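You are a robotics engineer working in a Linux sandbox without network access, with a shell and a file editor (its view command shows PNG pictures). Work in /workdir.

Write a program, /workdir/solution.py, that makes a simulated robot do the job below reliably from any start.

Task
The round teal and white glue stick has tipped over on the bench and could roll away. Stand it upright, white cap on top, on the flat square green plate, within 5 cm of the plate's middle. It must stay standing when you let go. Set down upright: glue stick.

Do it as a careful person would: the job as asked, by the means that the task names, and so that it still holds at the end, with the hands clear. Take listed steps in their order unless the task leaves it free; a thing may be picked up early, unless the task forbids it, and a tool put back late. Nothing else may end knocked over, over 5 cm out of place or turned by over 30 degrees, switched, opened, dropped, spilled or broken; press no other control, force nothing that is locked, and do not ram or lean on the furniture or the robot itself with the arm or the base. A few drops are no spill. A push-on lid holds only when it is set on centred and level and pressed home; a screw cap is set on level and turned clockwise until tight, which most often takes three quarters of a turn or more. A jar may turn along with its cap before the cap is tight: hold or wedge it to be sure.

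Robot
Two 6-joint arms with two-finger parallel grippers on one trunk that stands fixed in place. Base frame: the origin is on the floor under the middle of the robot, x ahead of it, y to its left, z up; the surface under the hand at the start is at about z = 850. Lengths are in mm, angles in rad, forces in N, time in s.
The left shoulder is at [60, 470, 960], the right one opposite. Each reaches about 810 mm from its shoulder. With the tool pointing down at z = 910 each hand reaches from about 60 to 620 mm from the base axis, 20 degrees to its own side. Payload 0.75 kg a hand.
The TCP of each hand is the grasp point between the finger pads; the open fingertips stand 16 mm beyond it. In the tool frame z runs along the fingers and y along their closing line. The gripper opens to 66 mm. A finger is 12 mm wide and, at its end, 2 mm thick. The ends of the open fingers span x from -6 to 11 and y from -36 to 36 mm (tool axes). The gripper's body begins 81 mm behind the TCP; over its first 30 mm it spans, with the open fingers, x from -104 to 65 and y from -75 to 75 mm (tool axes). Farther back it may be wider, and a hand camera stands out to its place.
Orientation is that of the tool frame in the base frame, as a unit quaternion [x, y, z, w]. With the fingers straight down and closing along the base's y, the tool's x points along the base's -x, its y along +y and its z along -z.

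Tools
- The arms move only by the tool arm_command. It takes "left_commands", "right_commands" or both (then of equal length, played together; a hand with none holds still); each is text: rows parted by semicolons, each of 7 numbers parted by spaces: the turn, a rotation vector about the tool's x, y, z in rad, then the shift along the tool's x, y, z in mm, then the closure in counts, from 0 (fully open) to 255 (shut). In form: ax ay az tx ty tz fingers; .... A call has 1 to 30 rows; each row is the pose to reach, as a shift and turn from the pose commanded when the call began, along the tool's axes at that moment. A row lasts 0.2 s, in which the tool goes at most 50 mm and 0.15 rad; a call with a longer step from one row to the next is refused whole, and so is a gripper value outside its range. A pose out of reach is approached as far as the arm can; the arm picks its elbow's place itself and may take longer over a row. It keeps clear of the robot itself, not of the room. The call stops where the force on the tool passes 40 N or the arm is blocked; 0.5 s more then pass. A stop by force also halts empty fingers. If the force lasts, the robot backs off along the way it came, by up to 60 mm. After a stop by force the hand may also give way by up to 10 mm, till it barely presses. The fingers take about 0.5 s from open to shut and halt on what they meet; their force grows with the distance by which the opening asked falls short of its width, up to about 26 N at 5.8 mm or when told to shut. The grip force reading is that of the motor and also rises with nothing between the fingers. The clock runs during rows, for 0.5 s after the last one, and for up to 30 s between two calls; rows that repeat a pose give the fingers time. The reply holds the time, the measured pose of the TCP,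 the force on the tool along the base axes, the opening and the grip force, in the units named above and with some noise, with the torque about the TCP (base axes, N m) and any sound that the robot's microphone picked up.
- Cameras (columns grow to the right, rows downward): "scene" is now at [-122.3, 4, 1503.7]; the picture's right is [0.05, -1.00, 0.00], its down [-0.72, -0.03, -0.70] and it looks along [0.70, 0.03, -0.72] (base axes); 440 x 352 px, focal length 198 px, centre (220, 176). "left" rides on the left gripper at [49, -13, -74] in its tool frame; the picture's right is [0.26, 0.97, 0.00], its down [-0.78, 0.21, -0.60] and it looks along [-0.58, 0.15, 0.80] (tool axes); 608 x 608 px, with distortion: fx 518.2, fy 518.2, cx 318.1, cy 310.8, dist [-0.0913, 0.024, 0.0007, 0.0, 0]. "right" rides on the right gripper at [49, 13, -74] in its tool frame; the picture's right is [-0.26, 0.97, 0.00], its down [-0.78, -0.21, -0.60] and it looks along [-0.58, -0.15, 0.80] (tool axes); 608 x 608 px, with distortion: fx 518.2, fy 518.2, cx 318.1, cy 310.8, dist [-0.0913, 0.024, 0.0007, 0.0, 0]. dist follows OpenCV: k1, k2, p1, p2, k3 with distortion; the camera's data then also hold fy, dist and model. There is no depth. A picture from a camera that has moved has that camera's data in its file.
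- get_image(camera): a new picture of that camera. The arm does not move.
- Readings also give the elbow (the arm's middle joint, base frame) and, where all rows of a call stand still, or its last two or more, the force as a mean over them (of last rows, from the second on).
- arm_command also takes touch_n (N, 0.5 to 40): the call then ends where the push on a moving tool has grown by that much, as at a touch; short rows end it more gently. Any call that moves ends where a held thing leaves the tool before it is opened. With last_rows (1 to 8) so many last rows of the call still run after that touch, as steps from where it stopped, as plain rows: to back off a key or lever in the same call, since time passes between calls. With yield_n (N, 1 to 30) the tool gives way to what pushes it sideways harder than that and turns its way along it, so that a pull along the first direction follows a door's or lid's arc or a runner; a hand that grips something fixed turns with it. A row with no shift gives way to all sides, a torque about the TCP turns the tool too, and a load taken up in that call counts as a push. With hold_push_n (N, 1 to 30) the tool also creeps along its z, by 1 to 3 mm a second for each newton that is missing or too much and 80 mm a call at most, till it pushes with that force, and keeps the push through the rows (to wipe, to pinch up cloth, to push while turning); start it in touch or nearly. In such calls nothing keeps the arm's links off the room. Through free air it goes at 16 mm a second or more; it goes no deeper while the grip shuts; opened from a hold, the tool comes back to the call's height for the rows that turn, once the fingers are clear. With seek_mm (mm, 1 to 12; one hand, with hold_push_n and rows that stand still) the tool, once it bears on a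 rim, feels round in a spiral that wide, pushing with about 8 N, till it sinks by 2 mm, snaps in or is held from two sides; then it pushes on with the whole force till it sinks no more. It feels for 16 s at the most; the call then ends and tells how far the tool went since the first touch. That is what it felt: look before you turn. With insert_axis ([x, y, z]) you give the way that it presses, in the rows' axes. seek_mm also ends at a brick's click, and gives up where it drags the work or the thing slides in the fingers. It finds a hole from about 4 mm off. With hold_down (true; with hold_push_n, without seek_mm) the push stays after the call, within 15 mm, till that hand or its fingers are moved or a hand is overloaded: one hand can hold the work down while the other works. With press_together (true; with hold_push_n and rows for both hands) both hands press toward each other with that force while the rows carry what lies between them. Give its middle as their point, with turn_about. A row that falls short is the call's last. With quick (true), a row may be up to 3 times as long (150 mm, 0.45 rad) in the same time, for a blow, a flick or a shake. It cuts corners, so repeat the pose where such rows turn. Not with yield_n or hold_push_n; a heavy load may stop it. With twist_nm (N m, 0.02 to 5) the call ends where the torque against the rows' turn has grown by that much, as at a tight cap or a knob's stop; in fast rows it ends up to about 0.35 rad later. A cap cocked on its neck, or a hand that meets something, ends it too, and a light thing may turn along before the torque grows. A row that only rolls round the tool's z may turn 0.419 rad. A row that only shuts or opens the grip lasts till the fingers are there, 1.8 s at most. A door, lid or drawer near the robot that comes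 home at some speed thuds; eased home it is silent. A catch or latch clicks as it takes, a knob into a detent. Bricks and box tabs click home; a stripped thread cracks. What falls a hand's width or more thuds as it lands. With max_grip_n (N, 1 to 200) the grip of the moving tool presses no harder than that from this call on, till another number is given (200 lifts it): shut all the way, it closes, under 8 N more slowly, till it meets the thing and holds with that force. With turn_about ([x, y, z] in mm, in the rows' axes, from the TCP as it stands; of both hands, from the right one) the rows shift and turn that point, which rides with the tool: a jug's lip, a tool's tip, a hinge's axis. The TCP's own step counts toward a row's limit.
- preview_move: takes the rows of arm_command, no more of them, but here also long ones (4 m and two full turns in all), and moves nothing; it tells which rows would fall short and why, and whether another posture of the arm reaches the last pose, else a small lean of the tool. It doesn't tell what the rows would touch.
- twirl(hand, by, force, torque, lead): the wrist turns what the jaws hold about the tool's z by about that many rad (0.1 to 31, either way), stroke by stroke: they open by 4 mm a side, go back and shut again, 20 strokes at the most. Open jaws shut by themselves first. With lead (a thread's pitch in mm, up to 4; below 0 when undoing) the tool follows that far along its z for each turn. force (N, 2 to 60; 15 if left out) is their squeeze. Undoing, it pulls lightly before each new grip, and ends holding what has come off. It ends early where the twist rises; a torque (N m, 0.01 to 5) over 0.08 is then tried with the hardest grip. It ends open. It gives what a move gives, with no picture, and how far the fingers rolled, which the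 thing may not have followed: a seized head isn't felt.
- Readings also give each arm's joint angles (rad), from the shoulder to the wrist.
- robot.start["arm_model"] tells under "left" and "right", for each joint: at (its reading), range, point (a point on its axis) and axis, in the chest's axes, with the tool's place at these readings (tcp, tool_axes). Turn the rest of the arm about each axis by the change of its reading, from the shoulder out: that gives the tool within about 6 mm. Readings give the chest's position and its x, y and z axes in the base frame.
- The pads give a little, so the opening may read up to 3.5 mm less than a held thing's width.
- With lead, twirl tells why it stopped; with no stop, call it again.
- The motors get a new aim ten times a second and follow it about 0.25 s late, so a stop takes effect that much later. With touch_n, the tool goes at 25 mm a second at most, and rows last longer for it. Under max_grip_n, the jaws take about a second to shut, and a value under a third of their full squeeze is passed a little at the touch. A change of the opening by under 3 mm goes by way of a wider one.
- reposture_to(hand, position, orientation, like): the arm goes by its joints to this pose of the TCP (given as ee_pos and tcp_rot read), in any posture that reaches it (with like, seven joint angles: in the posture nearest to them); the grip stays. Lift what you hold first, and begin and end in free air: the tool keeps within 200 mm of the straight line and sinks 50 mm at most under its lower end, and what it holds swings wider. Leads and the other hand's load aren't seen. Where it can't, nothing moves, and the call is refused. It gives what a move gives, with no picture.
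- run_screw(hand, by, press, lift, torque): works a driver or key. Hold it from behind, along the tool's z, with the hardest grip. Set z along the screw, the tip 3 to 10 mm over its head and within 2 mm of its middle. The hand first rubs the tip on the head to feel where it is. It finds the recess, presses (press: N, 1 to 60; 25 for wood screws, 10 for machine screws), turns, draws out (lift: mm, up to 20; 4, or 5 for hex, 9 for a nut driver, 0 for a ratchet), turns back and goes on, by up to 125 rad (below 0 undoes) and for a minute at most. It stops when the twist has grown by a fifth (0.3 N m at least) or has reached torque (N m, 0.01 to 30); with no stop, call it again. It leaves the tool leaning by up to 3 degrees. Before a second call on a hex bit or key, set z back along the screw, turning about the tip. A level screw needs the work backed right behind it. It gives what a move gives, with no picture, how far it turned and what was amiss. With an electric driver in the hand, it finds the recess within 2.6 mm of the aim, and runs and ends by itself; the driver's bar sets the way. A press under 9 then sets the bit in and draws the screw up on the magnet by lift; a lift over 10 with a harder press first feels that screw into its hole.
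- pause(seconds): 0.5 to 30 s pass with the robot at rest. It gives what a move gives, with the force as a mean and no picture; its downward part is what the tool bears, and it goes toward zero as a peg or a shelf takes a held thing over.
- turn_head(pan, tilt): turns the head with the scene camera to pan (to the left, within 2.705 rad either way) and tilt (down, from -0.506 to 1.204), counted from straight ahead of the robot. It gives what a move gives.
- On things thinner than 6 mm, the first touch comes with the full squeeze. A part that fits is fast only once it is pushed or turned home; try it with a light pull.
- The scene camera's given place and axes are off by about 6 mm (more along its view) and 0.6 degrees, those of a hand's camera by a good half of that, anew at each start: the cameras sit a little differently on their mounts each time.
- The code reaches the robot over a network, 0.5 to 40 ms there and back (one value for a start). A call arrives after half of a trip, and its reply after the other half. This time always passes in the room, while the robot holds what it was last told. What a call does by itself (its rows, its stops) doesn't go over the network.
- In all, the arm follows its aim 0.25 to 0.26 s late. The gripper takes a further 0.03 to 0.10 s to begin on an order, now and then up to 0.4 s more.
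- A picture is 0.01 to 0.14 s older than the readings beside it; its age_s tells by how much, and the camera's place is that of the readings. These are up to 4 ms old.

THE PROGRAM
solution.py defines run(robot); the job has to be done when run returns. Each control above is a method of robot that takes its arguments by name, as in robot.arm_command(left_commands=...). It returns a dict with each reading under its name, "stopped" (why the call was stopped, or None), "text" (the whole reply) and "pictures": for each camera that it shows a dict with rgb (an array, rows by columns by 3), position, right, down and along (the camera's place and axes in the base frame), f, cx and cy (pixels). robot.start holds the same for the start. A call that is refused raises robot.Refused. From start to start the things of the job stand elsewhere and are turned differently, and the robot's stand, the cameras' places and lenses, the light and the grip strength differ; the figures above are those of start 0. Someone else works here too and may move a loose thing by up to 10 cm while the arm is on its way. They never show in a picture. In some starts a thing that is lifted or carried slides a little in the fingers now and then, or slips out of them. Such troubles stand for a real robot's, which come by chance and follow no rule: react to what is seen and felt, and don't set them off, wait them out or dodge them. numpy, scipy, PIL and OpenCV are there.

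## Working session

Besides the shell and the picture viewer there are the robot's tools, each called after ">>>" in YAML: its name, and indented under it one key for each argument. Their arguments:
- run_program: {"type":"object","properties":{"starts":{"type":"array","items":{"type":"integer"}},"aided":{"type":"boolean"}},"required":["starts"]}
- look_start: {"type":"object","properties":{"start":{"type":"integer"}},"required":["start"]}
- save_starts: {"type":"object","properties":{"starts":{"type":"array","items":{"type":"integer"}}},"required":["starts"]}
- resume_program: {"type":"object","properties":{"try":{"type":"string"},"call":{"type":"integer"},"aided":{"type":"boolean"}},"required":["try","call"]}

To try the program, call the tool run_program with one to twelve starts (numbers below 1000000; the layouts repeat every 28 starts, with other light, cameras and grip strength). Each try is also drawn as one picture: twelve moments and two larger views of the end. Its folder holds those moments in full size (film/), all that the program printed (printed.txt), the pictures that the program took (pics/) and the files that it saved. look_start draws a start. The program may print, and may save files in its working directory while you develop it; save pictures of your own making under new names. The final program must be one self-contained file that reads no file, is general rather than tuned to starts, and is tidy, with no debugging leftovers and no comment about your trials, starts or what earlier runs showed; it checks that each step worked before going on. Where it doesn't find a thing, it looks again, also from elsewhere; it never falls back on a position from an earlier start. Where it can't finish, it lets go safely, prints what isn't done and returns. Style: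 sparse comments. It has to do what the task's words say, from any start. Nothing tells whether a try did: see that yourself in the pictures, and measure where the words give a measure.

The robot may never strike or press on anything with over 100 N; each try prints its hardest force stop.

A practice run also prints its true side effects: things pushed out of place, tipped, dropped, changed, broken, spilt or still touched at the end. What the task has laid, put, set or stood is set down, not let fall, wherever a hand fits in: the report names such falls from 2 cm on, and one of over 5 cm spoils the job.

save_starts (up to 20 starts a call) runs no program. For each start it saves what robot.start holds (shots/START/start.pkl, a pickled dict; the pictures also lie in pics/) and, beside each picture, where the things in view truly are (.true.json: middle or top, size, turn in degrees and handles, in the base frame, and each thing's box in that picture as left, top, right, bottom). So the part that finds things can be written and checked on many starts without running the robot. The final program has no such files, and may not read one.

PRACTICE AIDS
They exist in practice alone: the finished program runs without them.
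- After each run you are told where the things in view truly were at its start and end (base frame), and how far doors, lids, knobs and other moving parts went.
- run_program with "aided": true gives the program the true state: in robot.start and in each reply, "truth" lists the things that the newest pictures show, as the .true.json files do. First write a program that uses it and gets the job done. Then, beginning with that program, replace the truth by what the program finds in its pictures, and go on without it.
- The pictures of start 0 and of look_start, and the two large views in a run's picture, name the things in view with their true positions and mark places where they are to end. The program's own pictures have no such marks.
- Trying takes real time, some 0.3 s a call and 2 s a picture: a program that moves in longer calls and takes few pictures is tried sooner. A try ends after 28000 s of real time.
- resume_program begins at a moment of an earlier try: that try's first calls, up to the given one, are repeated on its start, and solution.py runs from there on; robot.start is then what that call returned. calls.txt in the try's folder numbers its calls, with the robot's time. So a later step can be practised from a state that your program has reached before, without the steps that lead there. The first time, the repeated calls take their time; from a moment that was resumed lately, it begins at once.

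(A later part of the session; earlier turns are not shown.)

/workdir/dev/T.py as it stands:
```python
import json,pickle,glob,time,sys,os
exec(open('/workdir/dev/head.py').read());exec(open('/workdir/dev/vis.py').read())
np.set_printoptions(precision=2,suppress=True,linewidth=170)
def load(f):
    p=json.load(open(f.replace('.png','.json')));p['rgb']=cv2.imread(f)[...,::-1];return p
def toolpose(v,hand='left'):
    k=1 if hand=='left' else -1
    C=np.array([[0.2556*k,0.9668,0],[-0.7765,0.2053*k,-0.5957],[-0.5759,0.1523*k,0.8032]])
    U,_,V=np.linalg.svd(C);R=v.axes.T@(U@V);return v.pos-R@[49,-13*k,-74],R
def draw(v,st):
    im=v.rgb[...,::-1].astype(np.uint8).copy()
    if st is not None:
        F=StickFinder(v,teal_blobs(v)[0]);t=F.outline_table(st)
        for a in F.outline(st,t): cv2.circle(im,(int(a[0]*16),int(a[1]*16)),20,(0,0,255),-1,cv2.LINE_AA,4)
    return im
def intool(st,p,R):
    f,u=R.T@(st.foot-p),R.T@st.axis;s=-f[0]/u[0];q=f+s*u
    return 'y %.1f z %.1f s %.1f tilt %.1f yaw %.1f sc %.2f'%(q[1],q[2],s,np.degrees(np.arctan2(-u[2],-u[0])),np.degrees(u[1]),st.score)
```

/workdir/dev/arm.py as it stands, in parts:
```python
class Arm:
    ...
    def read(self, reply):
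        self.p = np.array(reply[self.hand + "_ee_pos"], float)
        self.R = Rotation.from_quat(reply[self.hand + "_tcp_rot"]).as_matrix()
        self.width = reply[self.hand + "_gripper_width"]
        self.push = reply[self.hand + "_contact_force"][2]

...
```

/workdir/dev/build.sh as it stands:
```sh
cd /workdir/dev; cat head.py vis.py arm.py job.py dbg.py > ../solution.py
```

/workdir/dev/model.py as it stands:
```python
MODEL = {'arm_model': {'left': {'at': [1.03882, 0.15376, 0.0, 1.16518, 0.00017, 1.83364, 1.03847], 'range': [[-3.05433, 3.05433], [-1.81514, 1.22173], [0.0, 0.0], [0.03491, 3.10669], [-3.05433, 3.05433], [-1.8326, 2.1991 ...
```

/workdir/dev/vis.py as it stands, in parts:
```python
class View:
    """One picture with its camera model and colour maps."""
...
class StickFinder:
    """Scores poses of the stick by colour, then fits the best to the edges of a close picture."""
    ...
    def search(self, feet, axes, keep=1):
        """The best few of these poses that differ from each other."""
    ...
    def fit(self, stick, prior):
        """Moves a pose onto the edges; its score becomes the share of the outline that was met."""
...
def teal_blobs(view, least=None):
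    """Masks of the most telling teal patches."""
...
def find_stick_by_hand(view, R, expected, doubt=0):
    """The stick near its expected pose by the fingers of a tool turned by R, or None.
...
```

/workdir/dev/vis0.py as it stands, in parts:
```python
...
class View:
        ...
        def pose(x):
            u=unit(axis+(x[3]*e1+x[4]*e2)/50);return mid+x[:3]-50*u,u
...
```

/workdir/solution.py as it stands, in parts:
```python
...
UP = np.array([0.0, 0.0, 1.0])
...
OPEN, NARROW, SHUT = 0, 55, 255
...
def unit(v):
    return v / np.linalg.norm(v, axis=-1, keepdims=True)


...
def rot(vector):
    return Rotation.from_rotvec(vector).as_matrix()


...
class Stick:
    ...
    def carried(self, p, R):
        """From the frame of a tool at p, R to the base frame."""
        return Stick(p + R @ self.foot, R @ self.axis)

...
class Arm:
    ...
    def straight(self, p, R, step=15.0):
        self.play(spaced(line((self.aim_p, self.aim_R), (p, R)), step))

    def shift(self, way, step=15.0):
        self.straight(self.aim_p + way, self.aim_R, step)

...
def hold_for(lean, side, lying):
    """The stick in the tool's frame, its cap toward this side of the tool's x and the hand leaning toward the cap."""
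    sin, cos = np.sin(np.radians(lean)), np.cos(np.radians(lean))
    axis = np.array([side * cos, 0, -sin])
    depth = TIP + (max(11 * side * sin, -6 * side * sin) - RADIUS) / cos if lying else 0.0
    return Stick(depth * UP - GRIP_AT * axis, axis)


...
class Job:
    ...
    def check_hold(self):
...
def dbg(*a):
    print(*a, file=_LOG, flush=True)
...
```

View /workdir/dev/m.png

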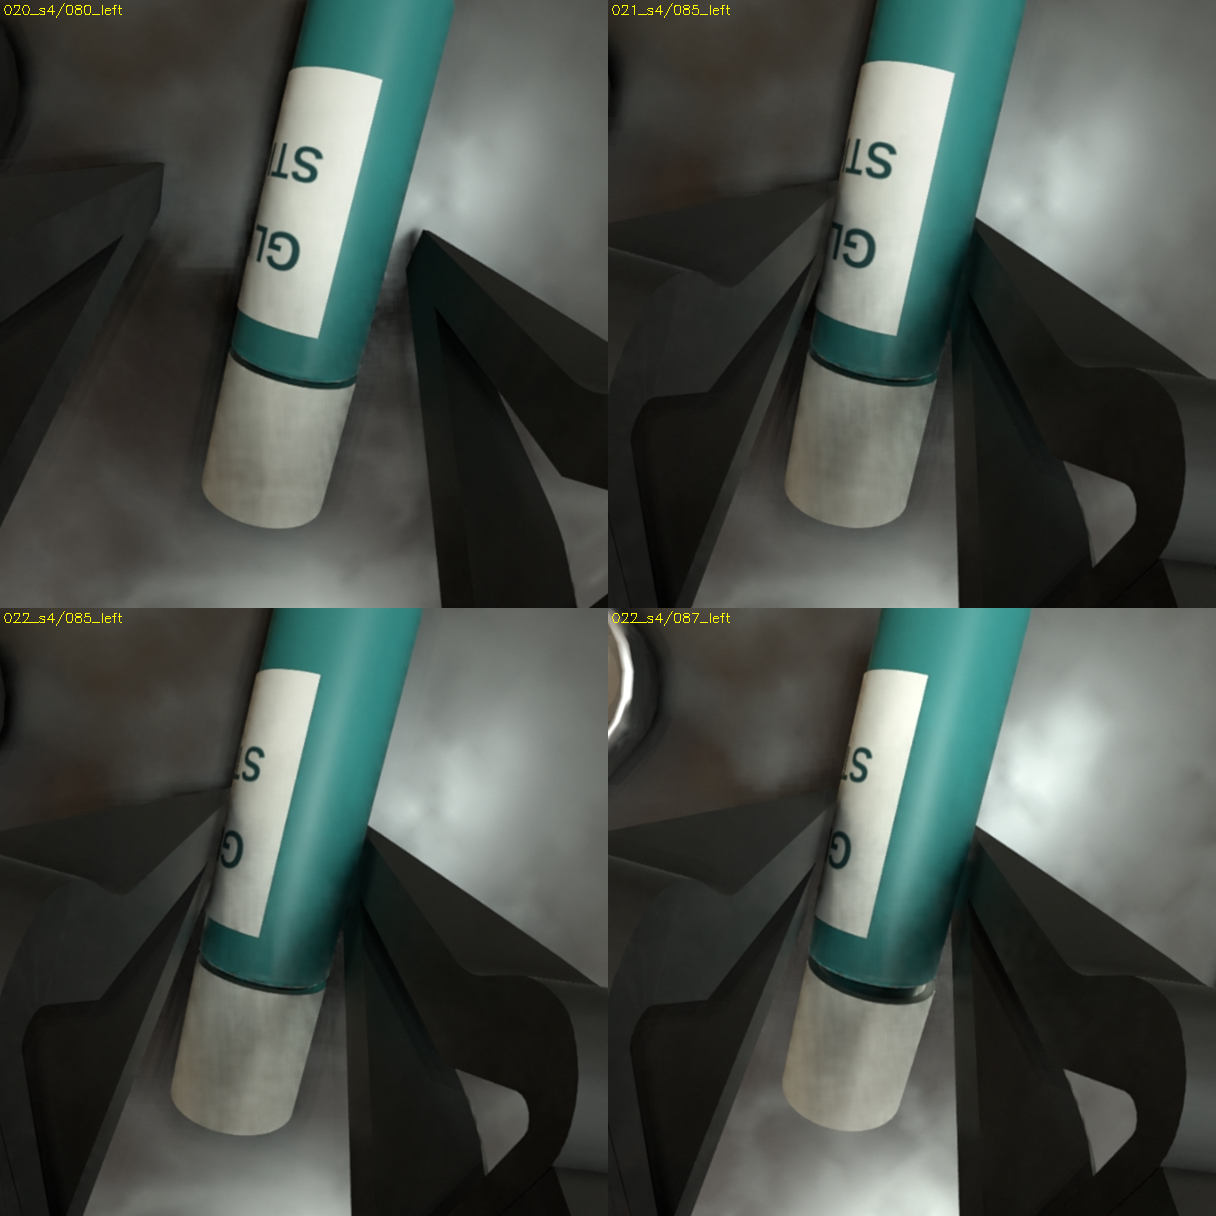

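```bash
cd /workdir/dev; cat > exp8.py <<'E'

class _R(_Spy):
    @property
    def start(s):
        d = dict(MODEL); d.update(s._r.start); return d
def run(robot):
    J = Job(_R(robot)); arm = J.arm; arm.closure = SHUT
    arm.aim_p = arm.p - [-1., -4., 3.8]; arm.aim_R = rot(-np.radians([-1., -0.1, -0.1])) @ arm.R
    J.hold = hold_for(25, -1, True)
    J.check_hold()
    for k in range(10):
        arm.shift(3 * UP); J.check_hold()
E
sh build.sh; cat model.py exp8.py >> ../solution.py
```

```text
(no output)
```

>>> resume_program:
  try: "020_start4"
  call: 70
  aided: true

```text
start 4: the program ran to its end; ended at 87 s after 21 calls; force stops 0; side effects: glue is still touched; picture: runs/023_start4/film.png
truly, at the start (base frame, mm): glue stick middle [474.0, 270.0, 863.0], turned 33.0 degrees; smooth build plate middle [442.0, -91.0, 851.0], turned 94.0 degrees; funnel middle [327.0, 188.0, 912.0], turned -89.0 degrees; glue stick cap middle [454.0, 301.0, 863.0], turned 33.0 degrees; cured resin cover middle [580.0, 170.0, 858.0], turned -101.0 degrees; resin bracket middle [595.0, 340.0, 870.0], turned -114.0 degrees
truly, at the end (base frame, mm): glue stick middle [479.0, 272.0, 872.0], turned -153.0 degrees; smooth build plate middle [442.0, -91.0, 851.0], turned 94.0 degrees; glue stick cap middle [460.0, 303.0, 872.0], turned -151.0 degrees; resin bracket middle [595.0, 340.0, 870.0], turned -114.0 degrees; cured resin cover middle [580.0, 170.0, 858.0], turned -101.0 degrees; funnel middle [327.0, 188.0, 912.0], turned -89.0 degrees; steel drip tray middle [635.0, 430.0, 860.0], turned -90.0 degrees; top drawer unit drawer middle [437.0, 230.0, 650.0], slid to 0.0 (shut 0.0, open 375.0); resin gear middle [595.0,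 520.0, 867.0], turned -90.0 degrees; sanding block middle [720.0, 150.0, 865.0], turned -90.0 degrees; second drawer unit drawer middle [437.0, 230.0, 538.0], slid to 0.0 (shut 0.0, open 375.0); clean build platform middle [845.0, 370.0, 895.0], turned -90.0 degrees; used build platform middle [845.0, 120.0, 895.0], turned -90.0 degrees; microfibre cloth middle [652.0, -482.0, 853.0], its own corners [[532.0, -359.0, 853.0], [527.0, -593.0, 854.0], [764.0, -600.0, 853.0], [769.0, -366.0, 853.0]], 100% lying open; printed rook middle [845.0, 120.0, 963.0], turned -90.0 degrees; sponge middle [720.0, -70.0, 866.0]
truly, parts that move: top drawer unit drawer slides from 0 (shut) to 375 (open) mm: 0 at the start, 0 to 0 on the way, 0 at the end; second drawer unit drawer slides from 0 (shut) to 375 (open) mm: 0 at the start, 0 to 0 on the way, 0 at the end
```

```bash
cd /workdir/runs; sed -e 's/ q \[.*\] / /' 023_start4/log.txt | cut -c1-220; cd ..; python - <<'E'
import cv2,glob,numpy as np
fs=sorted(glob.glob('runs/023_start4/pics/*_left.png'))
ims=[cv2.resize(cv2.imread(f)[300:560,150:380],None,fx=1.1,fy=1.1) for f in fs]
while len(ims)%6: ims.append(ims[0]*0)
cv2.imwrite('dev/m.png',np.vstack([np.hstack(ims[k:k+6]) for k in range(0,len(ims),6)]))
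E
```

```text
SEEN held [491.  271.8 856.5] [-0.52  0.85  0.02] y -6.4 z 9.3 s 48.8 lean 24.8 sc 0.65 true [[485.0, 268.0, 863.0], [465.0, 298.0, 863.0], 90]
   t 75.2 l [482.4 273.6 865. ] err [-1.  -4.   0.7] [-1.2 -0.1 -0.1] F [-2.  -1.6  1.1] w 23.7  []
SEEN held [490.9 271.9 856.5] [-0.52  0.85  0.02] y -6.4 z 9.2 s 48.7 lean 24.9 sc 0.68 true [[485.0, 268.0, 863.0], [465.0, 298.0, 863.0], 90]
   t 76.4 l [481.7 274.2 865.1] err [-1.7 -3.4 -2.2] [-1.   0.2  0. ] F [-1.2 -1.6 -2.2] w 23.7  []
SEEN held [490.3 272.5 855.7] [-0.52  0.86  0.02] y -6.5 z 10.1 s 48.5 lean 24.4 sc 0.63 true [[484.0, 268.0, 862.0], [465.0, 299.0, 863.0], 90]
   t 77.7 l [481.3 274.9 865. ] err [-2.1 -2.7 -5.3] [-0.8  0.6 -0.1] F [-0.9 -1.3 -3.6] w 23.7  []
SEEN held [489.7 273.7 855.9] [-0.52  0.86  0.02] y -6.6 z 9.7 s 48.1 lean 24.1 sc 0.65 true [[483.0, 269.0, 862.0], [464.0, 300.0, 863.0], 90]
   t 79.0 l [480.3 276.  865.2] err [-3.1 -1.6 -8.1] [-0.4  0.9 -0.1] F [-1.9  0.1 -5.1] w 23.8  []
SEEN held [488.4 274.2 855.9] [-0.51  0.86  0.02] y -6.1 z 9.9 s 48.5 lean 23.7 sc 0.63 true [[482.0, 270.0, 862.0], [463.0, 301.0, 863.0], 90]
   t 80.2 l [479.1 276.8 865.3] err [ -4.3  -0.8 -11. ] [-0.4  1.3 -0.1] F [-0.3 -0.5 -7.3] w 23.8  []
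SEEN held [486.7 275.3 855.8] [-0.51  0.86  0.02] y -5.9 z 10.1 s 48.0 lean 23.6 sc 0.63 true [[481.0, 271.0, 863.0], [462.0, 302.0, 863.0], 90]
   t 81.5 l [478.1 277.2 865.2] err [ -5.3  -0.4 -14.1] [-0.2  1.6 -0.1] F [-0.1 -0.6 -7.9] w 23.8  []
SEEN held [485.8 275.5 856.2] [-0.51  0.86  0.02] y -5.9 z 9.5 s 48.4 lean 23.5 sc 0.62 true [[480.0, 271.0, 863.0], [461.0, 302.0, 863.0], 89]
   t 82.8 l [477.2 277.6 865.9] err [ -6.2   0.  -16.4] [-0.1  2.1 -0.1] F [-2.4  0.9 -9.3] w 23.8  []
SEEN held [485.3 276.1 856.5] [-0.51  0.86  0.03] y -6.4 z 9.9 s 48.4 lean 23.5 sc 0.63 true [[479.0, 272.0, 863.0], [460.0, 303.0, 864.0], 89]
   t 84.0 l [477.1 277.8 868.3] err [ -6.3   0.2 -17. ] [-0.1  2.1 -0.1] F [ -2.1  -0.3 -11. ] w 23.8  []
SEEN held [484.8 276.2 858.5] [-0.51  0.86  0.03] y -6.0 z 10.3 s 48.1 lean 23.5 sc 0.65 true [[479.0, 272.0, 866.0], [460.0, 303.0, 866.0], 89]
   t 85.3 l [477.2 277.7 871.6] err [ -6.2   0.1 -16.7] [ 0.1  2.1 -0.1] F [-1.9  0.3 -9.9] w 23.8  []
SEEN held [485.3 276.3 861.6] [-0.51  0.86  0.03] y -6.4 z 10.5 s 48.1 lean 23.5 sc 0.63 true [[479.0, 272.0, 869.0], [460.0, 303.0, 869.0], 89]
   t 86.5 l [477.3 277.5 874.2] err [ -6.1  -0.1 -17.1] [ 0.   2.1 -0.2] F [ -3.3   0.  -10.4] w 23.8  []
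SEEN held [485.3 276.  864.7] [-0.51  0.86  0.03] y -6.3 z 9.9 s 48.3 lean 23.5 sc 0.67 true [[479.0, 272.0, 872.0], [460.0, 303.0, 872.0], 89]
```

View /workdir/dev/m.png

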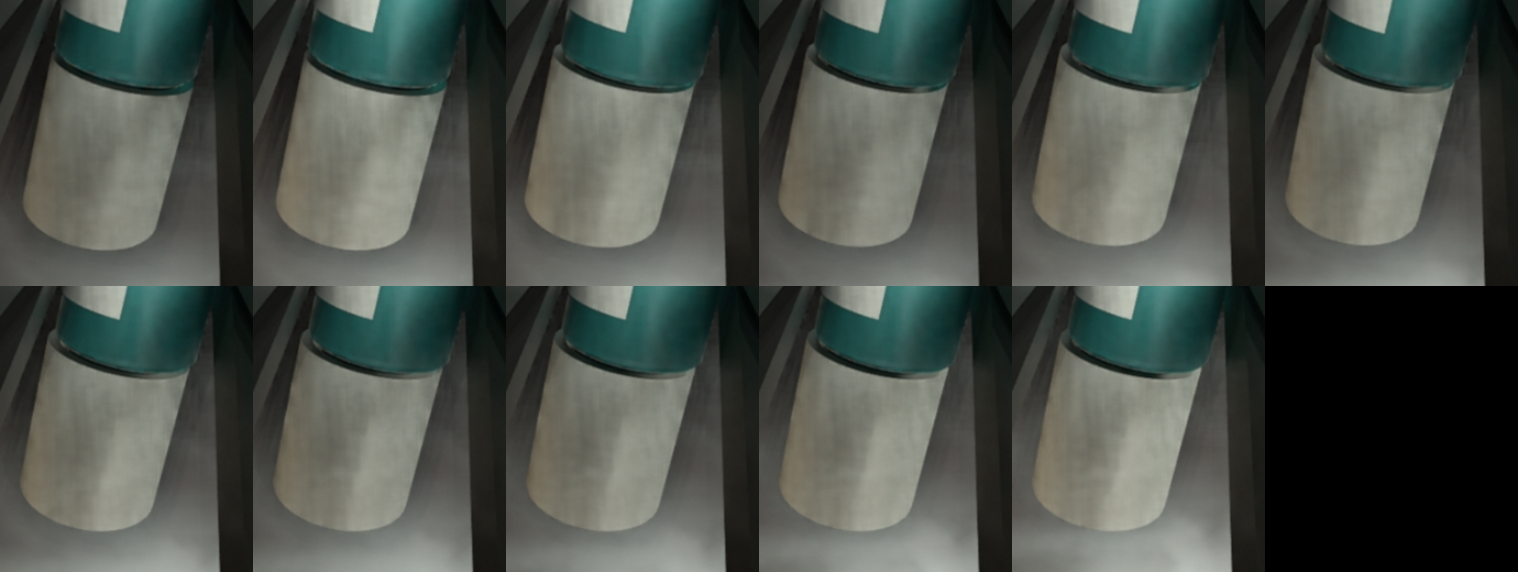

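```bash
cd /workdir; python - <<'E'
import cv2,glob,numpy as np
def crop(f):
    im=cv2.imread(f)[290:470,170:390]; im=cv2.resize(im,None,fx=1.35,fy=1.35,interpolation=cv2.INTER_CUBIC)
    im=np.clip(im.astype(float)*1.5,0,255).astype(np.uint8)
    cv2.putText(im,f[5:].replace('/pics','').replace('start','s')[:-9],(3,14),0,0.45,(0,255,255),1);return im
rows=[[f'runs/020_start4/pics/{n}_left.png' for n in ('023','027','030','080')]+['runs/022_start4/pics/085_left.png']]
for r in ('020_start0','020_start12','020_start14','010_start104'):
    fs=sorted(glob.glob(f'runs/{r}/pics/*_left.png'))
    log=[l for l in open(f'runs/{r}/log.txt') if l.startswith('SEEN')]
    k=[i for i,l in enumerate(log) if 'held' in l][0]
    fs=fs[1:]
    rows.append((fs[k-1:k+4]+fs[-1:]*3)[:5])
cv2.imwrite('dev/m.png',np.vstack([np.hstack([crop(f) for f in r]) for r in rows]))
E
```

```text
(no output)
```

View /workdir/dev/m.png

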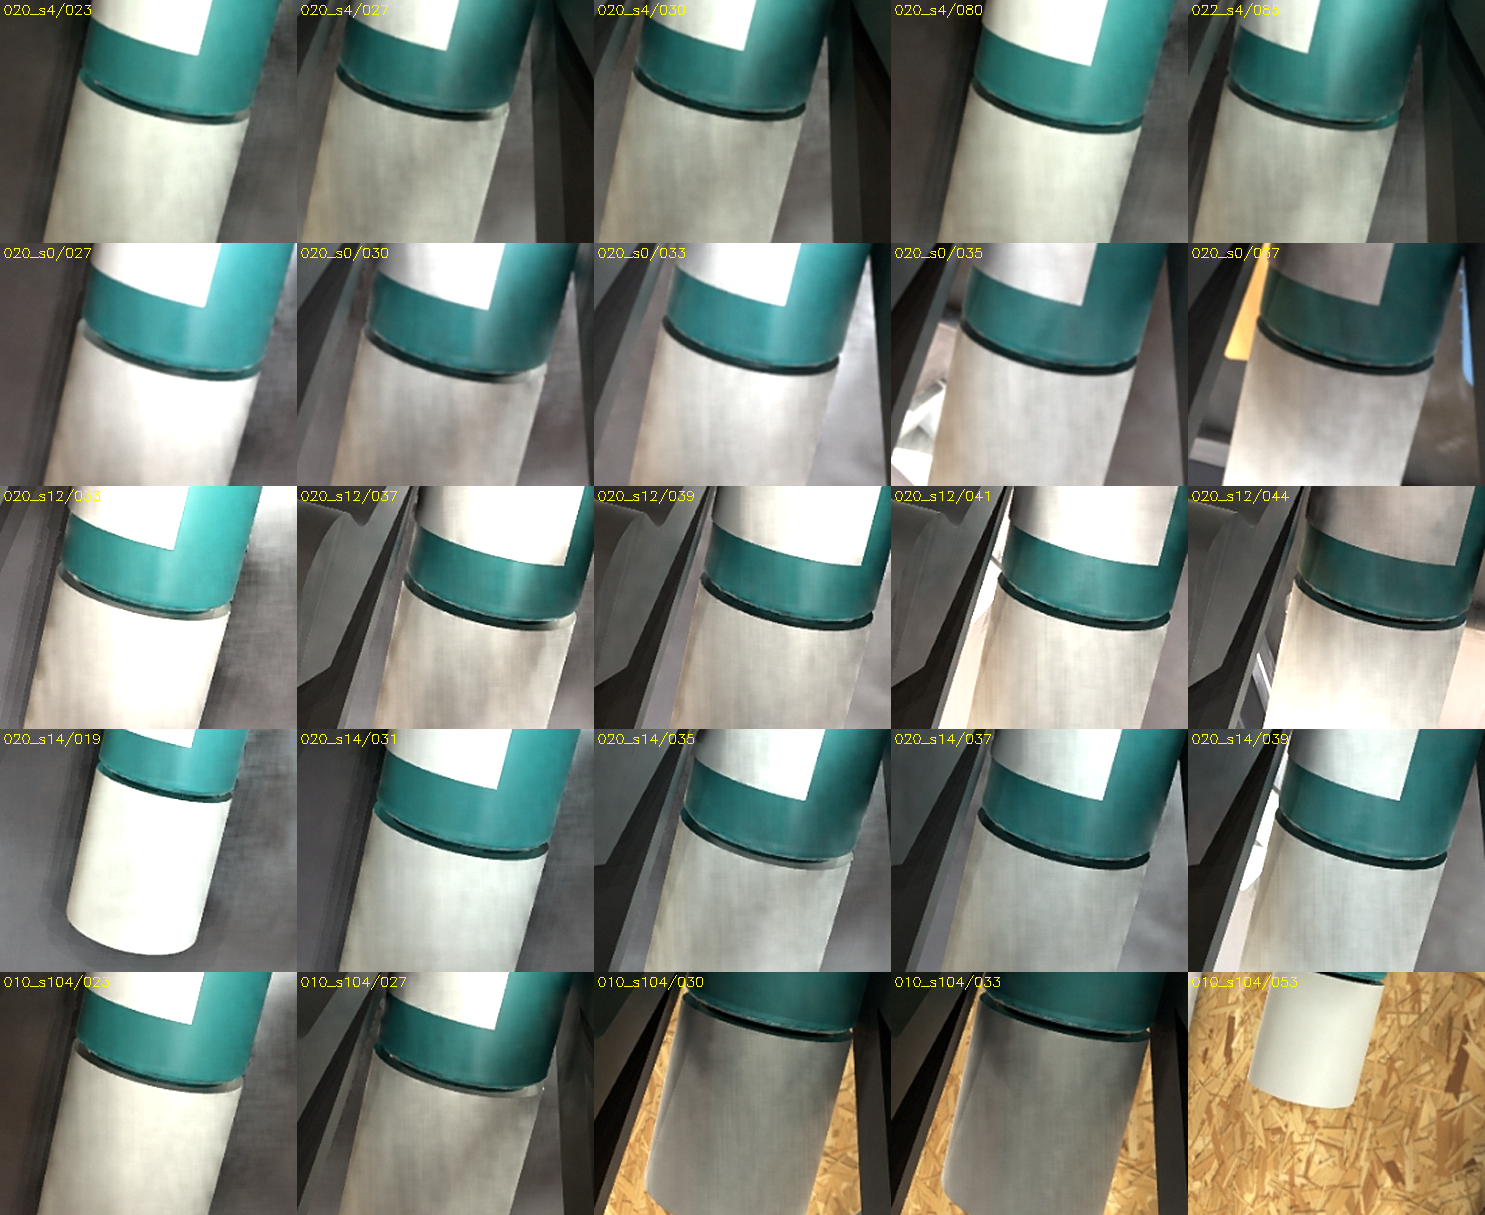

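```bash
cd /workdir/dev; grep -h -o "\['[^]]*\]$" ../runs/*/log.txt | sort | uniq -c | head; cat > exp8.py <<'E'

class _R(_Spy):
    @property
    def start(s):
        d = dict(MODEL); d.update(s._r.start); return d
    def arm_command(s, **k):
        r = s._r.arm_command(**k); dbg([l for l in r['text'].split('\n') if not l.startswith(('left', 'right', 'chest', 'head', 'time'))]); return r
def run(robot):
    J = Job(_R(robot)); arm = J.arm; arm.closure = SHUT
    arm.aim_p = arm.p - [-1., -4., 3.8]; arm.aim_R = rot(-np.radians([-1., -0.1, -0.1])) @ arm.R
    J.hold = hold_for(25, -1, True)
    J.check_hold()
    arm.shift(36 * UP, 3.0); J.check_hold()
    arm.shift(140 * UP); J.check_hold()
    ax = J.hold.carried(arm.p, arm.R).axis
    arm.straight(arm.aim_p, rot(0.9 * unit(np.cross(UP, ax))) @ arm.aim_R); J.check_hold()
    robot.pause(seconds=2); J.check_hold()
E
sh build.sh; cat model.py exp8.py >> ../solution.py
```

```text
(no output)
```

>>> resume_program:
  try: "020_start4"
  call: 70
  aided: true

```text
start 4: the program ran to its end; ended at 86 s after 9 calls; force stops 0; side effects: glue is still touched; picture: runs/024_start4/film.png
truly, at the start (base frame, mm): glue stick middle [474.0, 270.0, 863.0], turned 33.0 degrees; smooth build plate middle [442.0, -91.0, 851.0], turned 94.0 degrees; funnel middle [327.0, 188.0, 912.0], turned -89.0 degrees; glue stick cap middle [454.0, 301.0, 863.0], turned 33.0 degrees; cured resin cover middle [580.0, 170.0, 858.0], turned -101.0 degrees; resin bracket middle [595.0, 340.0, 870.0], turned -114.0 degrees
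truly, at the end (base frame, mm): glue stick middle [482.0, 273.0, 1039.0], turned -68.0 degrees; smooth build plate middle [442.0, -91.0, 851.0], turned 94.0 degrees; glue stick cap middle [470.0, 291.0, 1010.0], turned -71.0 degrees; resin bracket middle [595.0, 340.0, 870.0], turned -114.0 degrees; funnel middle [327.0, 188.0, 912.0], turned -89.0 degrees; cured resin cover middle [580.0, 170.0, 858.0], turned -101.0 degrees; steel drip tray middle [635.0, 430.0, 860.0], turned -90.0 degrees; sanding block middle [720.0, 150.0, 865.0], turned -90.0 degrees; top drawer unit drawer middle [437.0, 230.0, 650.0], slid to 0.0 (shut 0.0, open 375.0); microfibre cloth middle [652.0, -482.0, 853.0], its own corners [[532.0, -359.0, 853.0], [527.0, -593.0, 854.0], [764.0, -600.0, 853.0], [769.0, -366.0, 853.0]], 100% lying open; printed rook middle [845.0, 120.0, 963.0], turned -90.0 degrees; clean build platform middle [845.0, 370.0, 895.0], turned -90.0 degrees; used build platform middle [845.0, 120.0, 895.0], turned -90.0 degrees; worn build platform middle [620.0, -730.0, 895.0], turned -90.0 degrees
truly, parts that move: top drawer unit drawer slides from 0 (shut) to 375 (open) mm: 0 at the start, 0 to 0 on the way, 0 at the end; second drawer unit drawer slides from 0 (shut) to 375 (open) mm: 0 at the start, 0 to 0 on the way, 0 at the end
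```

```bash
cd /workdir/runs; sed -e 's/ q \[.*\] / /' 024_start4/log.txt | cut -c1-220
```

```text
SEEN held [491.  271.8 856.5] [-0.52  0.85  0.02] y -6.4 z 9.3 s 48.8 lean 24.8 sc 0.65 true [[485.0, 268.0, 863.0], [465.0, 298.0, 863.0], 90]
[]
   t 77.6 l [477.  277.3 880.3] err [ -6.4  -0.3 -17. ] [ 0.   2.1 -0.2] F [ -2.    0.1 -10.3] w 23.7  []
SEEN held [484.8 275.8 871. ] [-0.52  0.85  0.01] y -6.1 z 9.8 s 48.3 lean 22.4 sc 0.62 true [[479.0, 272.0, 878.0], [459.0, 302.0, 877.0], 89]
[]
   t 80.6 l [ 482.4  278.5 1019.3] err [ -1.    0.9 -18. ] [-0.1  2.2 -0.2] F [ -0.7  -0.5 -10.4] w 23.7  []
SEEN held [ 490.4  276.8 1009.9] [-0.52  0.85  0.02] y -6.2 z 9.8 s 48.5 lean 22.7 sc 0.61 true [[485.0, 273.0, 1017.0], [465.0, 303.0, 1016.0], 89]
[]
   t 83.1 l [ 483.1  277.6 1041.8] err [-0.3  0.   4.5] [-0.3 -0.4 -0.1] F [ 2.2 -2.4  6. ] w 23.7  []
SEEN held [ 493.9  271.9 1040.4] [-0.32  0.52 -0.79] y -6.2 z 9.9 s 48.1 lean 22.6 sc 0.57 true [[483.0, 273.0, 1040.0], [471.0, 291.0, 1011.0], 141]
SEEN held [ 493.1  271.9 1039.3] [-0.32  0.52 -0.79] y -5.6 z 10.3 s 46.8 lean 22.3 sc 0.57 true [[482.0, 273.0, 1039.0], [470.0, 291.0, 1010.0], 141]
```

```bash
cd /workdir/dev; sed -i 's/arm.shift(36 \* UP, 3.0)/arm.shift(42 * UP, 7.0)/' exp8.py; sh build.sh; cat model.py exp8.py >> ../solution.py
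```

```text
(no output)
```

>>> resume_program:
  try: "020_start4"
  call: 70

```text
start 4: the program ran to its end; ended at 85 s after 9 calls; force stops 0; side effects: glue/cap was pushed out of place; glue/cap came off; glue is still touched; picture: runs/025_start4/film.png
truly, at the start (base frame, mm): glue stick middle [474.0, 270.0, 863.0], turned 33.0 degrees; smooth build plate middle [442.0, -91.0, 851.0], turned 94.0 degrees; funnel middle [327.0, 188.0, 912.0], turned -89.0 degrees; glue stick cap middle [454.0, 301.0, 863.0], turned 33.0 degrees; cured resin cover middle [580.0, 170.0, 858.0], turned -101.0 degrees; resin bracket middle [595.0, 340.0, 870.0], turned -114.0 degrees
truly, at the end (base frame, mm): glue stick middle [483.0, 273.0, 1045.0], turned -68.0 degrees; smooth build plate middle [442.0, -91.0, 851.0], turned 94.0 degrees; glue stick cap middle [529.0, 189.0, 863.0], turned 152.0 degrees; resin bracket middle [595.0, 340.0, 870.0], turned -114.0 degrees; cured resin cover middle [580.0, 170.0, 858.0], turned -101.0 degrees; funnel middle [327.0, 188.0, 912.0], turned -89.0 degrees; steel drip tray middle [635.0, 430.0, 860.0], turned -90.0 degrees; sanding block middle [720.0, 150.0, 865.0], turned -90.0 degrees; top drawer unit drawer middle [437.0, 230.0, 650.0], slid to 0.0 (shut 0.0, open 375.0); microfibre cloth middle [652.0, -482.0, 853.0], its own corners [[532.0, -359.0, 853.0], [527.0, -593.0, 854.0], [764.0, -600.0, 853.0], [769.0, -366.0, 853.0]], 100% lying open; printed rook middle [845.0, 120.0, 963.0], turned -90.0 degrees; clean build platform middle [845.0, 370.0, 895.0], turned -90.0 degrees; used build platform middle [845.0, 120.0, 895.0], turned -90.0 degrees; worn build platform middle [620.0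, -730.0, 895.0], turned -90.0 degrees
truly, parts that move: top drawer unit drawer slides from 0 (shut) to 375 (open) mm: 0 at the start, 0 to 0 on the way, 0 at the end; second drawer unit drawer slides from 0 (shut) to 375 (open) mm: 0 at the start, 0 to 0 on the way, 0 at the end
```

```bash
cd /workdir/runs; sed -e 's/ q \[.*\] / /' 025_start4/log.txt | cut -c1-220; cd ../dev; sed -i 's/arm.shift(42 \* UP, 7.0)/arm.shift(50 * UP, 17.0)/' exp8.py; sh build.sh; cat model.py exp8.py >> ../solution.py
```

```text
SEEN held [491.  271.8 856.5] [-0.52  0.85  0.02] y -6.4 z 9.3 s 48.8 lean 24.8 sc 0.64 true []
['heard: pop']
   t 76.5 l [476.8 277.4 886.2] err [ -6.6  -0.2 -17.1] [-0.1  2.2 -0.4] F [ -2.   -0.1 -10.2] w 23.7  []
SEEN held [484.6 275.9 877.1] [-0.52  0.86  0.02] y -6.1 z 9.6 s 48.4 lean 23.0 sc 0.58 true []
[]
   t 79.6 l [ 482.6  278.3 1025.1] err [ -0.8   0.7 -18.2] [-0.2  2.2 -0.3] F [ -1.2   0.2 -10. ] w 23.7  []
SEEN held [ 490.6  276.7 1015.4] [-0.52  0.85  0.02] y -6.3 z 10.2 s 48.3 lean 23.1 sc 0.51 true []
['heard: thud']
   t 82.1 l [ 483.2  277.3 1048. ] err [-0.2 -0.3  4.7] [-0.2 -0.5 -0.1] F [ 2.5 -1.2  6.8] w 23.7  []
SEEN held None []
SEEN held None []
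```

>>> resume_program:
  try: "020_start4"
  call: 70

```text
start 4: the program ran to its end; ended at 84 s after 9 calls; force stops 0; side effects: glue/cap was pushed out of place; glue/cap came off; glue is still touched; picture: runs/026_start4/film.png
truly, at the start (base frame, mm): glue stick middle [474.0, 270.0, 863.0], turned 33.0 degrees; smooth build plate middle [442.0, -91.0, 851.0], turned 94.0 degrees; funnel middle [327.0, 188.0, 912.0], turned -89.0 degrees; glue stick cap middle [454.0, 301.0, 863.0], turned 33.0 degrees; cured resin cover middle [580.0, 170.0, 858.0], turned -101.0 degrees; resin bracket middle [595.0, 340.0, 870.0], turned -114.0 degrees
truly, at the end (base frame, mm): glue stick middle [483.0, 273.0, 1052.0], turned -70.0 degrees; smooth build plate middle [442.0, -91.0, 851.0], turned 94.0 degrees; glue stick cap middle [507.0, 157.0, 864.0], turned 131.0 degrees; resin bracket middle [595.0, 340.0, 870.0], turned -114.0 degrees; funnel middle [327.0, 188.0, 912.0], turned -89.0 degrees; cured resin cover middle [580.0, 170.0, 858.0], turned -101.0 degrees; steel drip tray middle [635.0, 430.0, 860.0], turned -90.0 degrees; sanding block middle [720.0, 150.0, 865.0], turned -90.0 degrees; microfibre cloth middle [652.0, -482.0, 853.0], its own corners [[532.0, -359.0, 853.0], [527.0, -593.0, 854.0], [764.0, -600.0, 853.0], [769.0, -366.0, 853.0]], 100% lying open; top drawer unit drawer middle [437.0, 230.0, 650.0], slid to 0.0 (shut 0.0, open 375.0); printed rook middle [845.0, 120.0, 963.0], turned -90.0 degrees; clean build platform middle [845.0, 370.0, 895.0], turned -90.0 degrees; used build platform middle [845.0, 120.0, 895.0], turned -90.0 degrees; worn build platform middle [620.0, -730.0, 895.0], turned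 -90.0 degrees
truly, parts that move: top drawer unit drawer slides from 0 (shut) to 375 (open) mm: 0 at the start, 0 to 0 on the way, 0 at the end; second drawer unit drawer slides from 0 (shut) to 375 (open) mm: 0 at the start, 0 to 0 on the way, 0 at the end
```

```bash
cd /workdir/runs; sed -e 's/F \[[^]]*\]//' 020_start4/log.txt | cut -c1-170 | awk 'NR>78' | grep -vE "^   t .*w 23\.[0-9] q" | head -48; grep -n "SEEN" 020_start6/log.txt | cut -c1-20 | head -14; ls 020_start6/pics | grep left.png | head -16 | tr '\n' ' '
```

```text
SEEN held [495.5 271.2 983.2] [-0.47  0.88 -0.12] y -5.3 z 13.3 s 47.0 lean 13.3 sc 0.41 true [[490.0, 267.0, 993.0], [450.0, 316.0, 867.0], 87]
PLACE [394.8 -58.6 864.5] [0. 1. 0.] [ 0.  0. -1.] plate [452.  -94.7 852. ] [-0.   3.1 -0. ]
SEEN held None [[480.0, 130.0, 1018.0], [450.0, 316.0, 867.0], 85]
SEEN held None [[411.0, 7.0, 1012.0], [450.0, 316.0, 867.0], 82]
SEEN held [398.7 -12.9 930.9] [0.03 0.99 0.15] y -6.1 z 10.0 s 48.3 lean 22.4 sc 0.40 true [[389.0, -18.0, 939.0], [450.0, 316.0, 867.0], 81]
PLACE [452.  -91.6 852. ] [0. 0. 1.] [ 0.8 -0.6  0. ] plate [452.  -94.7 852. ] [-0.   3.1 -0. ]
SEEN held [ 424.7  -10.4 1000.4] [0.09 0.97 0.23] y -5.9 z 10.3 s 48.2 lean 22.4 sc 0.41 true [[415.0, -14.0, 1008.0], [450.0, 316.0, 867.0], 77]
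SEEN held [473.  -15.3 977.5] [0.31 0.89 0.33] y -5.6 z 12.6 s 48.6 lean 13.9 sc 0.39 true [[461.0, -18.0, 986.0], [450.0, 316.0, 867.0], 64]
PLACE [394.8 -58.6 864.5] [0. 1. 0.] [ 0.  0. -1.] plate [452.  -94.7 852. ] [-0.   3.1 -0. ]
SEEN held None [[413.0, -15.0, 999.0], [450.0, 316.0, 867.0], 77]
SEEN held [393.2 -11.8 909.3] [0.02 0.99 0.15] y -5.9 z 10.9 s 48.4 lean 21.2 sc 0.38 true [[385.0, -17.0, 918.0], [450.0, 316.0, 867.0], 80]
SEEN held [395.2 -11.4 903.8] [0.   1.   0.01] y -6.0 z 10.5 s 48.1 lean 21.6 sc 0.38 true [[387.0, -15.0, 912.0], [450.0, 316.0, 867.0], 88]
TOUCH 4 9.5 42.1/1.7 41.2/1.3 40.7/1.8 40.4/3.1 37.0/3.5 36.2/3.2 35.8/4.5 33.4/3.5 32.5/3.6 32.1/4.4 31.0/6.1 30.0/5.7 28.0/6.5 26.3/5.3 23.0/6.4 21.3/6.3 17.8/5.0 16.0/
foot [398.7 -62.3 858. ] target [394.8 -58.6 864.5]
   t 116.3 l [394.8  -9.2 865.5] err [ 4.7 -3.   5.9] [-1.1 -0.4  0.7]  w 65.7 q [0.88 0.68 1.26 0.33 0.87 2.28]  []
   t 118.2 l [388.   19.4 900.7] err [ -0.5  -1.5 -18. ] [0.9 0.8 0.2]  w 65.9 q [0.85 0.57 1.32 0.31 0.97 2.28]  []
   t 122.4 l [ 335.1  467.7 1094.5] err [ 5.2 -2.5 -5.3] [-1.   0.6  0.2]  w 65.9 q [-0.01 -0.27  1.74  0.02  1.68  0.  ]  []
survey [442.1 -91.5 852. ] [(array([399.3, -19.3, 862.5]), array([0., 1., 0.]), np.float64(0.82)), (array([399.3, -18.7, 862.5]), array([0., 1., 0.]), np.float64(0.81))]
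   t 127.8 l [ 402.8  -13.8 1037.7] err [3.5 5.5 0.2] [ 0.6  0.  -0.2]  w 65.9 q [0.86 0.68 0.68 0.28 1.46 2.44]  []
SEEN top [396.4 -34.9 853.4] [-0.01 -1.   -0.01] y 6.7 z 202.9 s 109.3 lean -155.2 sc 0.70 true [[390.0, -18.0, 865.0], [450.0, 316.0, 867.0], 90]
GRASP right [-0.9  0.  -0.4] [ 0.  0. -1.]
   t 133.0 l [ 333.1  470.7 1095.2] err [ 3.2  0.5 -4.6] [-0.9  0.3  0.3]  w 65.9 q [-0.01 -0.28  1.75  0.02  1.68 -0.01]  []
   t 136.7 r [398.3 -42.7 930.7] err [ 1.9 -0.2  7.8] [ 0.8 -0.2 -0.1]  w 66.0 q [0.79 0.48 1.39 0.38 0.96 2.2 ]  []
SEEN hover [390.7 -16.4 859.4] [-0.    1.   -0.02] y -8.4 z 79.6 s 55.5 lean -152.5 sc 0.70 true [[390.0, -18.0, 865.0], [450.0, 316.0, 867.0], 90]
   t 142.9 r [370.1 -49.1 918.2] err [-20.6 -40.4 -10.6] [ 2.8 -3.  -6.9]  w 66.0 q [ 1.02  1.12  0.24 -0.25  2.13 -0.52]  []
SEEN hover [389.8 -16.  862.4] [-0.01  1.    0.02] y -20.6 z 63.3 s -14.3 lean 24.9 sc 0.68 true [[390.0, -18.0, 865.0], [450.0, 316.0, 867.0], 90]
   t 145.0 r [368.3 -48.7 921. ] err [-21.5 -40.2 -11.1] [ 2.8 -2.8 -6.7]  w 66.0 q [ 1.01  0.98  0.48 -0.21  1.98 -0.5 ]  []
SEEN hover [389.5 -15.9 863. ] [-0.    1.    0.01] y -21.3 z 64.0 s -11.6 lean 21.9 sc 0.66 true [[390.0, -18.0, 865.0], [450.0, 316.0, 867.0], 90]
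   t 146.9 r [368.  -49.2 919.4] err [-21.5 -40.8 -13.2] [ 2.8 -2.8 -6.7]  w 66.0 q [ 1.01  0.99  0.48 -0.21  1.98 -0.49]  []
SEEN hover [389.3 -16.4 862.5] [-0.01  1.    0.02] y -21.9 z 63.5 s -12.1 lean 22.8 sc 0.68 true [[390.0, -18.0, 865.0], [450.0, 316.0, 867.0], 90]
SETBACK the hand did not come to rest over the glue stick
   t 148.3 r [368.5 -48.7 919.5] err [-21.  -40.3 -13.1] [ 2.8 -2.8 -6.7]  w 66.0 q [ 1.01  0.99  0.47 -0.22  1.99 -0.49]  []
   t 149.2 r [368.9 -45.5 929.8] err [-20.5 -55.4 -49.3] [ 2.9 -2.9 -6.7]  w 66.0 q [ 1.02  1.09  0.24 -0.23  2.12 -0.52]  []
   t 149.9 r [367.9 -46.3 933. ] err [  38.   423.5 -166.8] [-17.6  15.6  81.8]  w 66.0 q [ 1.02  1.1   0.22 -0.23  2.13 -0.53]  []
survey [418.7 -75.7 852. ] [(array([398.2,   3.6, 862.5]), array([0., 1., 0.]), np.float64(0.78)), (array([397.5,   7.3, 862.5]), array([0., 1., 0.]), np.float64(0.77))]
   t 154.9 l [ 421.1   56.2 1051.2] err [22.9 52.6 13.7] [ 2.9 -5.3 -7.6]  w 65.9 q [0.76 0.48 0.96 0.26 1.41 2.17]  []
SEEN top None [[390.0, -18.0, 865.0], [450.0, 316.0, 867.0], 90]
   t 162.4 l [ 554.4  141.1 1062. ] err [32.5 32.4 28.9] [ 2.4 -4.6 -7.5]  w 65.9 q [ 0.64  0.61  0.72 -0.15  1.39 -1.8 ]  []
   t 164.3 l [ 584.1  165.5 1070.9] err [37.2 28.2 33.4] [ 2.1 -4.7 -7.6]  w 65.9 q [ 0.61  0.66  0.63 -0.25  1.4  -2.74]  []
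SEEN top None [[390.0, -18.0, 865.0], [450.0, 316.0, 867.0], 90]
   t 170.5 l [ 420.5   71.1 1017.4] err [51.1 61.8 -4.9] [  2.4 -14.9 -28.7]  w 65.4 q [0.75 0.56 0.92 0.22 1.52 0.88]  []
   t 171.2 l [ 419.8   71.4 1017.1] err [69.8 71.4 -7.9] [ -0.4 -24.7 -48.1]  w 65.2 q [0.75 0.56 0.92 0.23 1.53 0.9 ]  []
SEEN top None [[390.0, -18.0, 865.0], [450.0, 316.0, 867.0], 90]
   t 172.4 l [ 451.2   36.1 1057.7] err [-59.7  -1.4  32.7] [ 12.7 -23.4 -57.5]  w 66.1 q [0.72 0.85 0.29 0.36 1.76 1.03]  []
SEEN top None [[390.0, -18.0, 865.0], [450.0, 316.0, 867.0], 90]
   t 176.1 l [ 519.   264.3 1068.3] err [169.   44.3  43.3] [ 12.  -21.8 -57.7]  w 66.1 q [ 0.58  0.6   0.71 -0.42  1.87 -0.49]  []
SEEN top None [[390.0, -18.0, 865.0], [450.0, 316.0, 867.0], 90]
   t 177.1 l [ 524.1  245.6 1083.9] err [-25.9  25.6  58.9] [  28.8  -15.3 -125.9]  w 66.1 q [ 0.58  0.78  0.3  -0.39  2.07 -0.38]  []
4:SEEN top [446.3 24
7:SEEN hover [446.1 
9:SEEN by12 [446.8 2
21:SEEN by12 [447.1 
24:SEEN held [438.1 
27:SEEN held [447.5 
59:SEEN top [453.2 2
62:SEEN hover [452.7
64:SEEN by12 [453.3 
76:SEEN by12 [453.6 
79:SEEN held [447.3 
82:SEEN held [456.5 
86:SEEN held [453.2 
112:SEEN top [458.3 
000_left.png 007_left.png 010_left.png 012_left.png 025_left.png 028_left.png 032_left.png 067_left.png 070_left.png 072_left.png 085_left.png 088_left.png 091_left.png 094_left.png 123_left.png 126_left.png 
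```

```bash
cd /workdir/dev; cat > t9.py <<'E'
from T import *
exec(open('arm.py').read());exec(open('job.py').read())
ims=[]
for f in sys.argv[1:]:
    v=View(load(f));p,R=toolpose(v);h=hold_for(25,-1,True)
    st=find_stick_by_hand(v,R,h.carried(p,R));print(f,st and intool(st,p,R))
    F=StickFinder(v,teal_blobs(v)[0])
    s2=F.fit(h.carried(p,R),lambda pose:[pose.axis@R[:,1]/0.03]);print('    from prior',intool(s2,p,R))
    ims.append(np.vstack([draw(v,st),np.repeat((F.white*255).astype(np.uint8)[...,None],3,2)]))
cv2.imwrite('m.png',cv2.resize(np.hstack(ims),None,fx=.75,fy=.75))
E
python t9.py ../runs/020_start6/pics/{028,032,088,091}_left.png
```

```text
../runs/020_start6/pics/028_left.png y 0.1 z 11.4 s 45.7 tilt 28.6 yaw 0.9 sc 0.59
    from prior y -0.1 z 4.8 s 51.0 tilt 24.4 yaw 0.3 sc 0.68
../runs/020_start6/pics/032_left.png y -0.1 z 13.6 s 44.4 tilt 24.0 yaw 0.3 sc 0.58
    from prior y -0.1 z 4.8 s 51.0 tilt 24.4 yaw 0.3 sc 0.62
../runs/020_start6/pics/088_left.png y -0.2 z 15.3 s 43.6 tilt 24.1 yaw -0.3 sc 0.57
    from prior y -0.3 z 5.0 s 51.3 tilt 24.3 yaw -0.4 sc 0.69
../runs/020_start6/pics/091_left.png y -0.2 z 15.5 s 43.5 tilt 23.9 yaw -0.4 sc 0.58
    from prior y -0.3 z 5.2 s 51.2 tilt 24.4 yaw -0.5 sc 0.60
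```

View /workdir/dev/m.png

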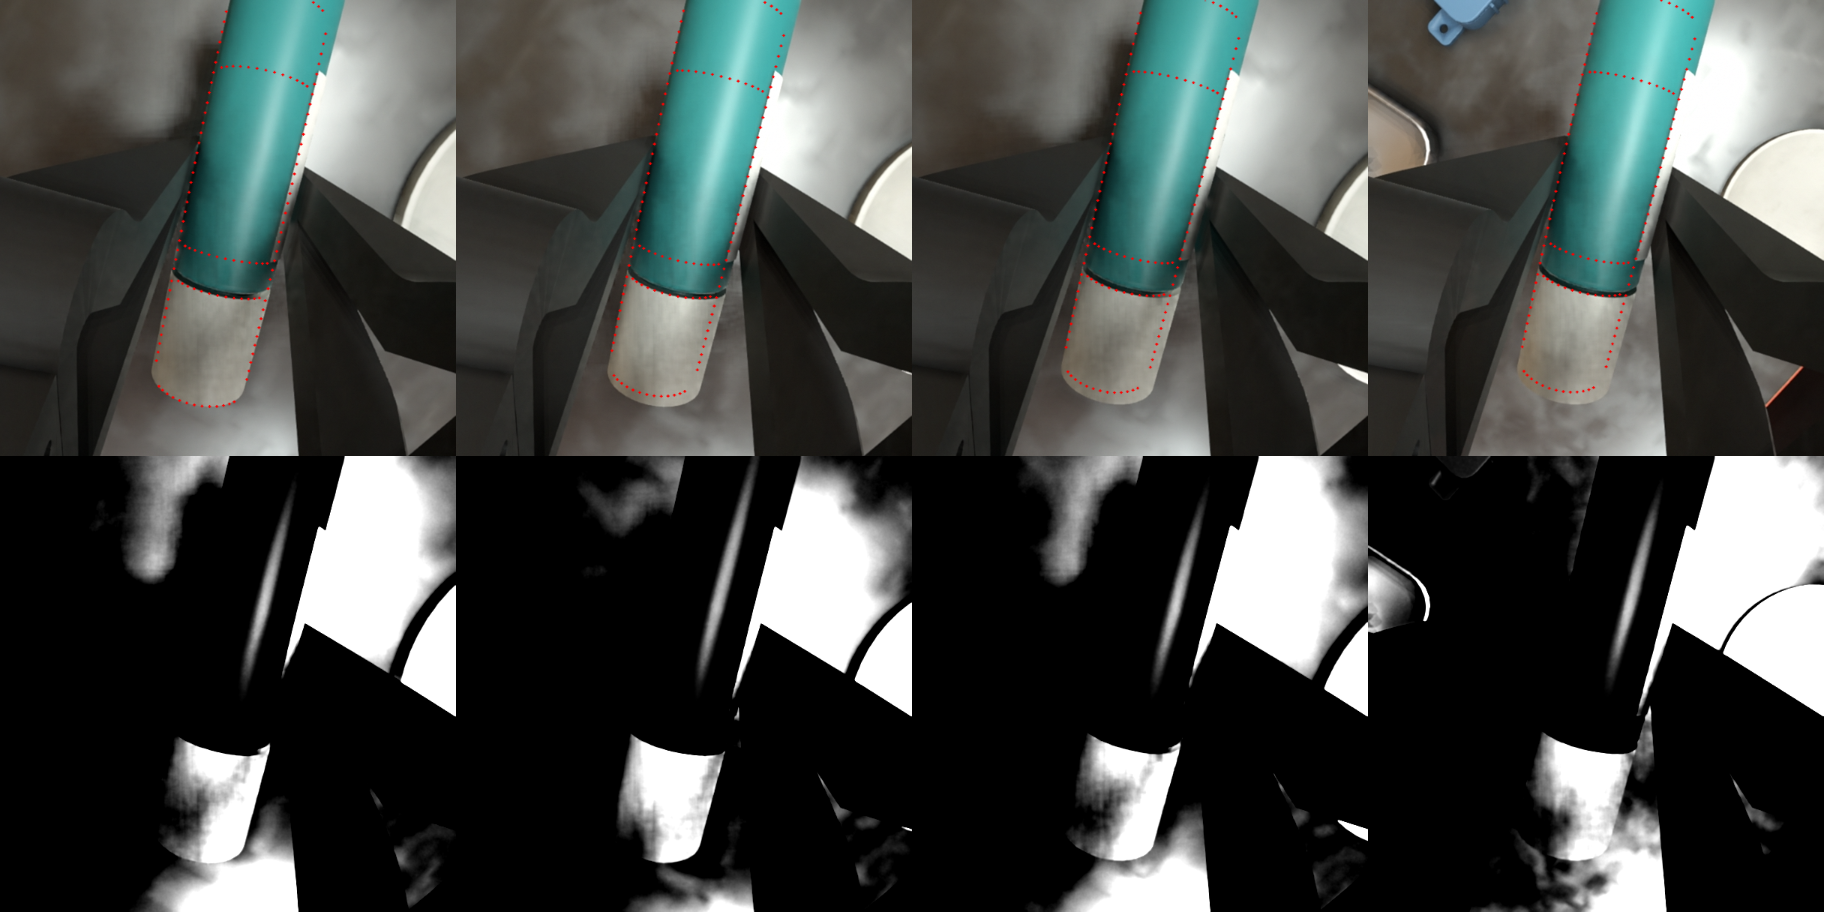

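```bash
cd /workdir/dev; nproc; cat > mkheld.py <<'E'
import glob,re,pickle,numpy as np
out=[]
for d in sorted(glob.glob('../runs/0[012]*')):
    try: log=[l for l in open(d+'/log.txt') if l.startswith('SEEN')]
    except: continue
    fs=[f for f in sorted(glob.glob(d+'/pics/*_left.png')+glob.glob(d+'/pics/*_right.png')) if '/000_' not in f]
    if len(fs)!=len(log):
        if 0<len(fs)-len(log)<=2: fs=fs[len(fs)-len(log):]
        else: print('skip',d,len(fs),len(log)); continue
    if 'start4' in d or '020_start10' in d: continue
    ref=None
    for f,l in zip(fs,log):
        m=re.search(r'y (\S+) z (\S+) s (\S+) lean (\S+) sc (\S+)',l)
        if not m: continue
        v=np.array([float(x) for x in m.groups()])
        if l.split()[1]=='by12' and v[1]<20: ref=v
        if l.split()[1]=='held': out.append((f,ref,v))
pickle.dump(out,open('held.pkl','wb'));print(len(out),len({f.split('/')[2] for f,_,_ in out}))
E
python mkheld.py
```

```text
2
192 30
```

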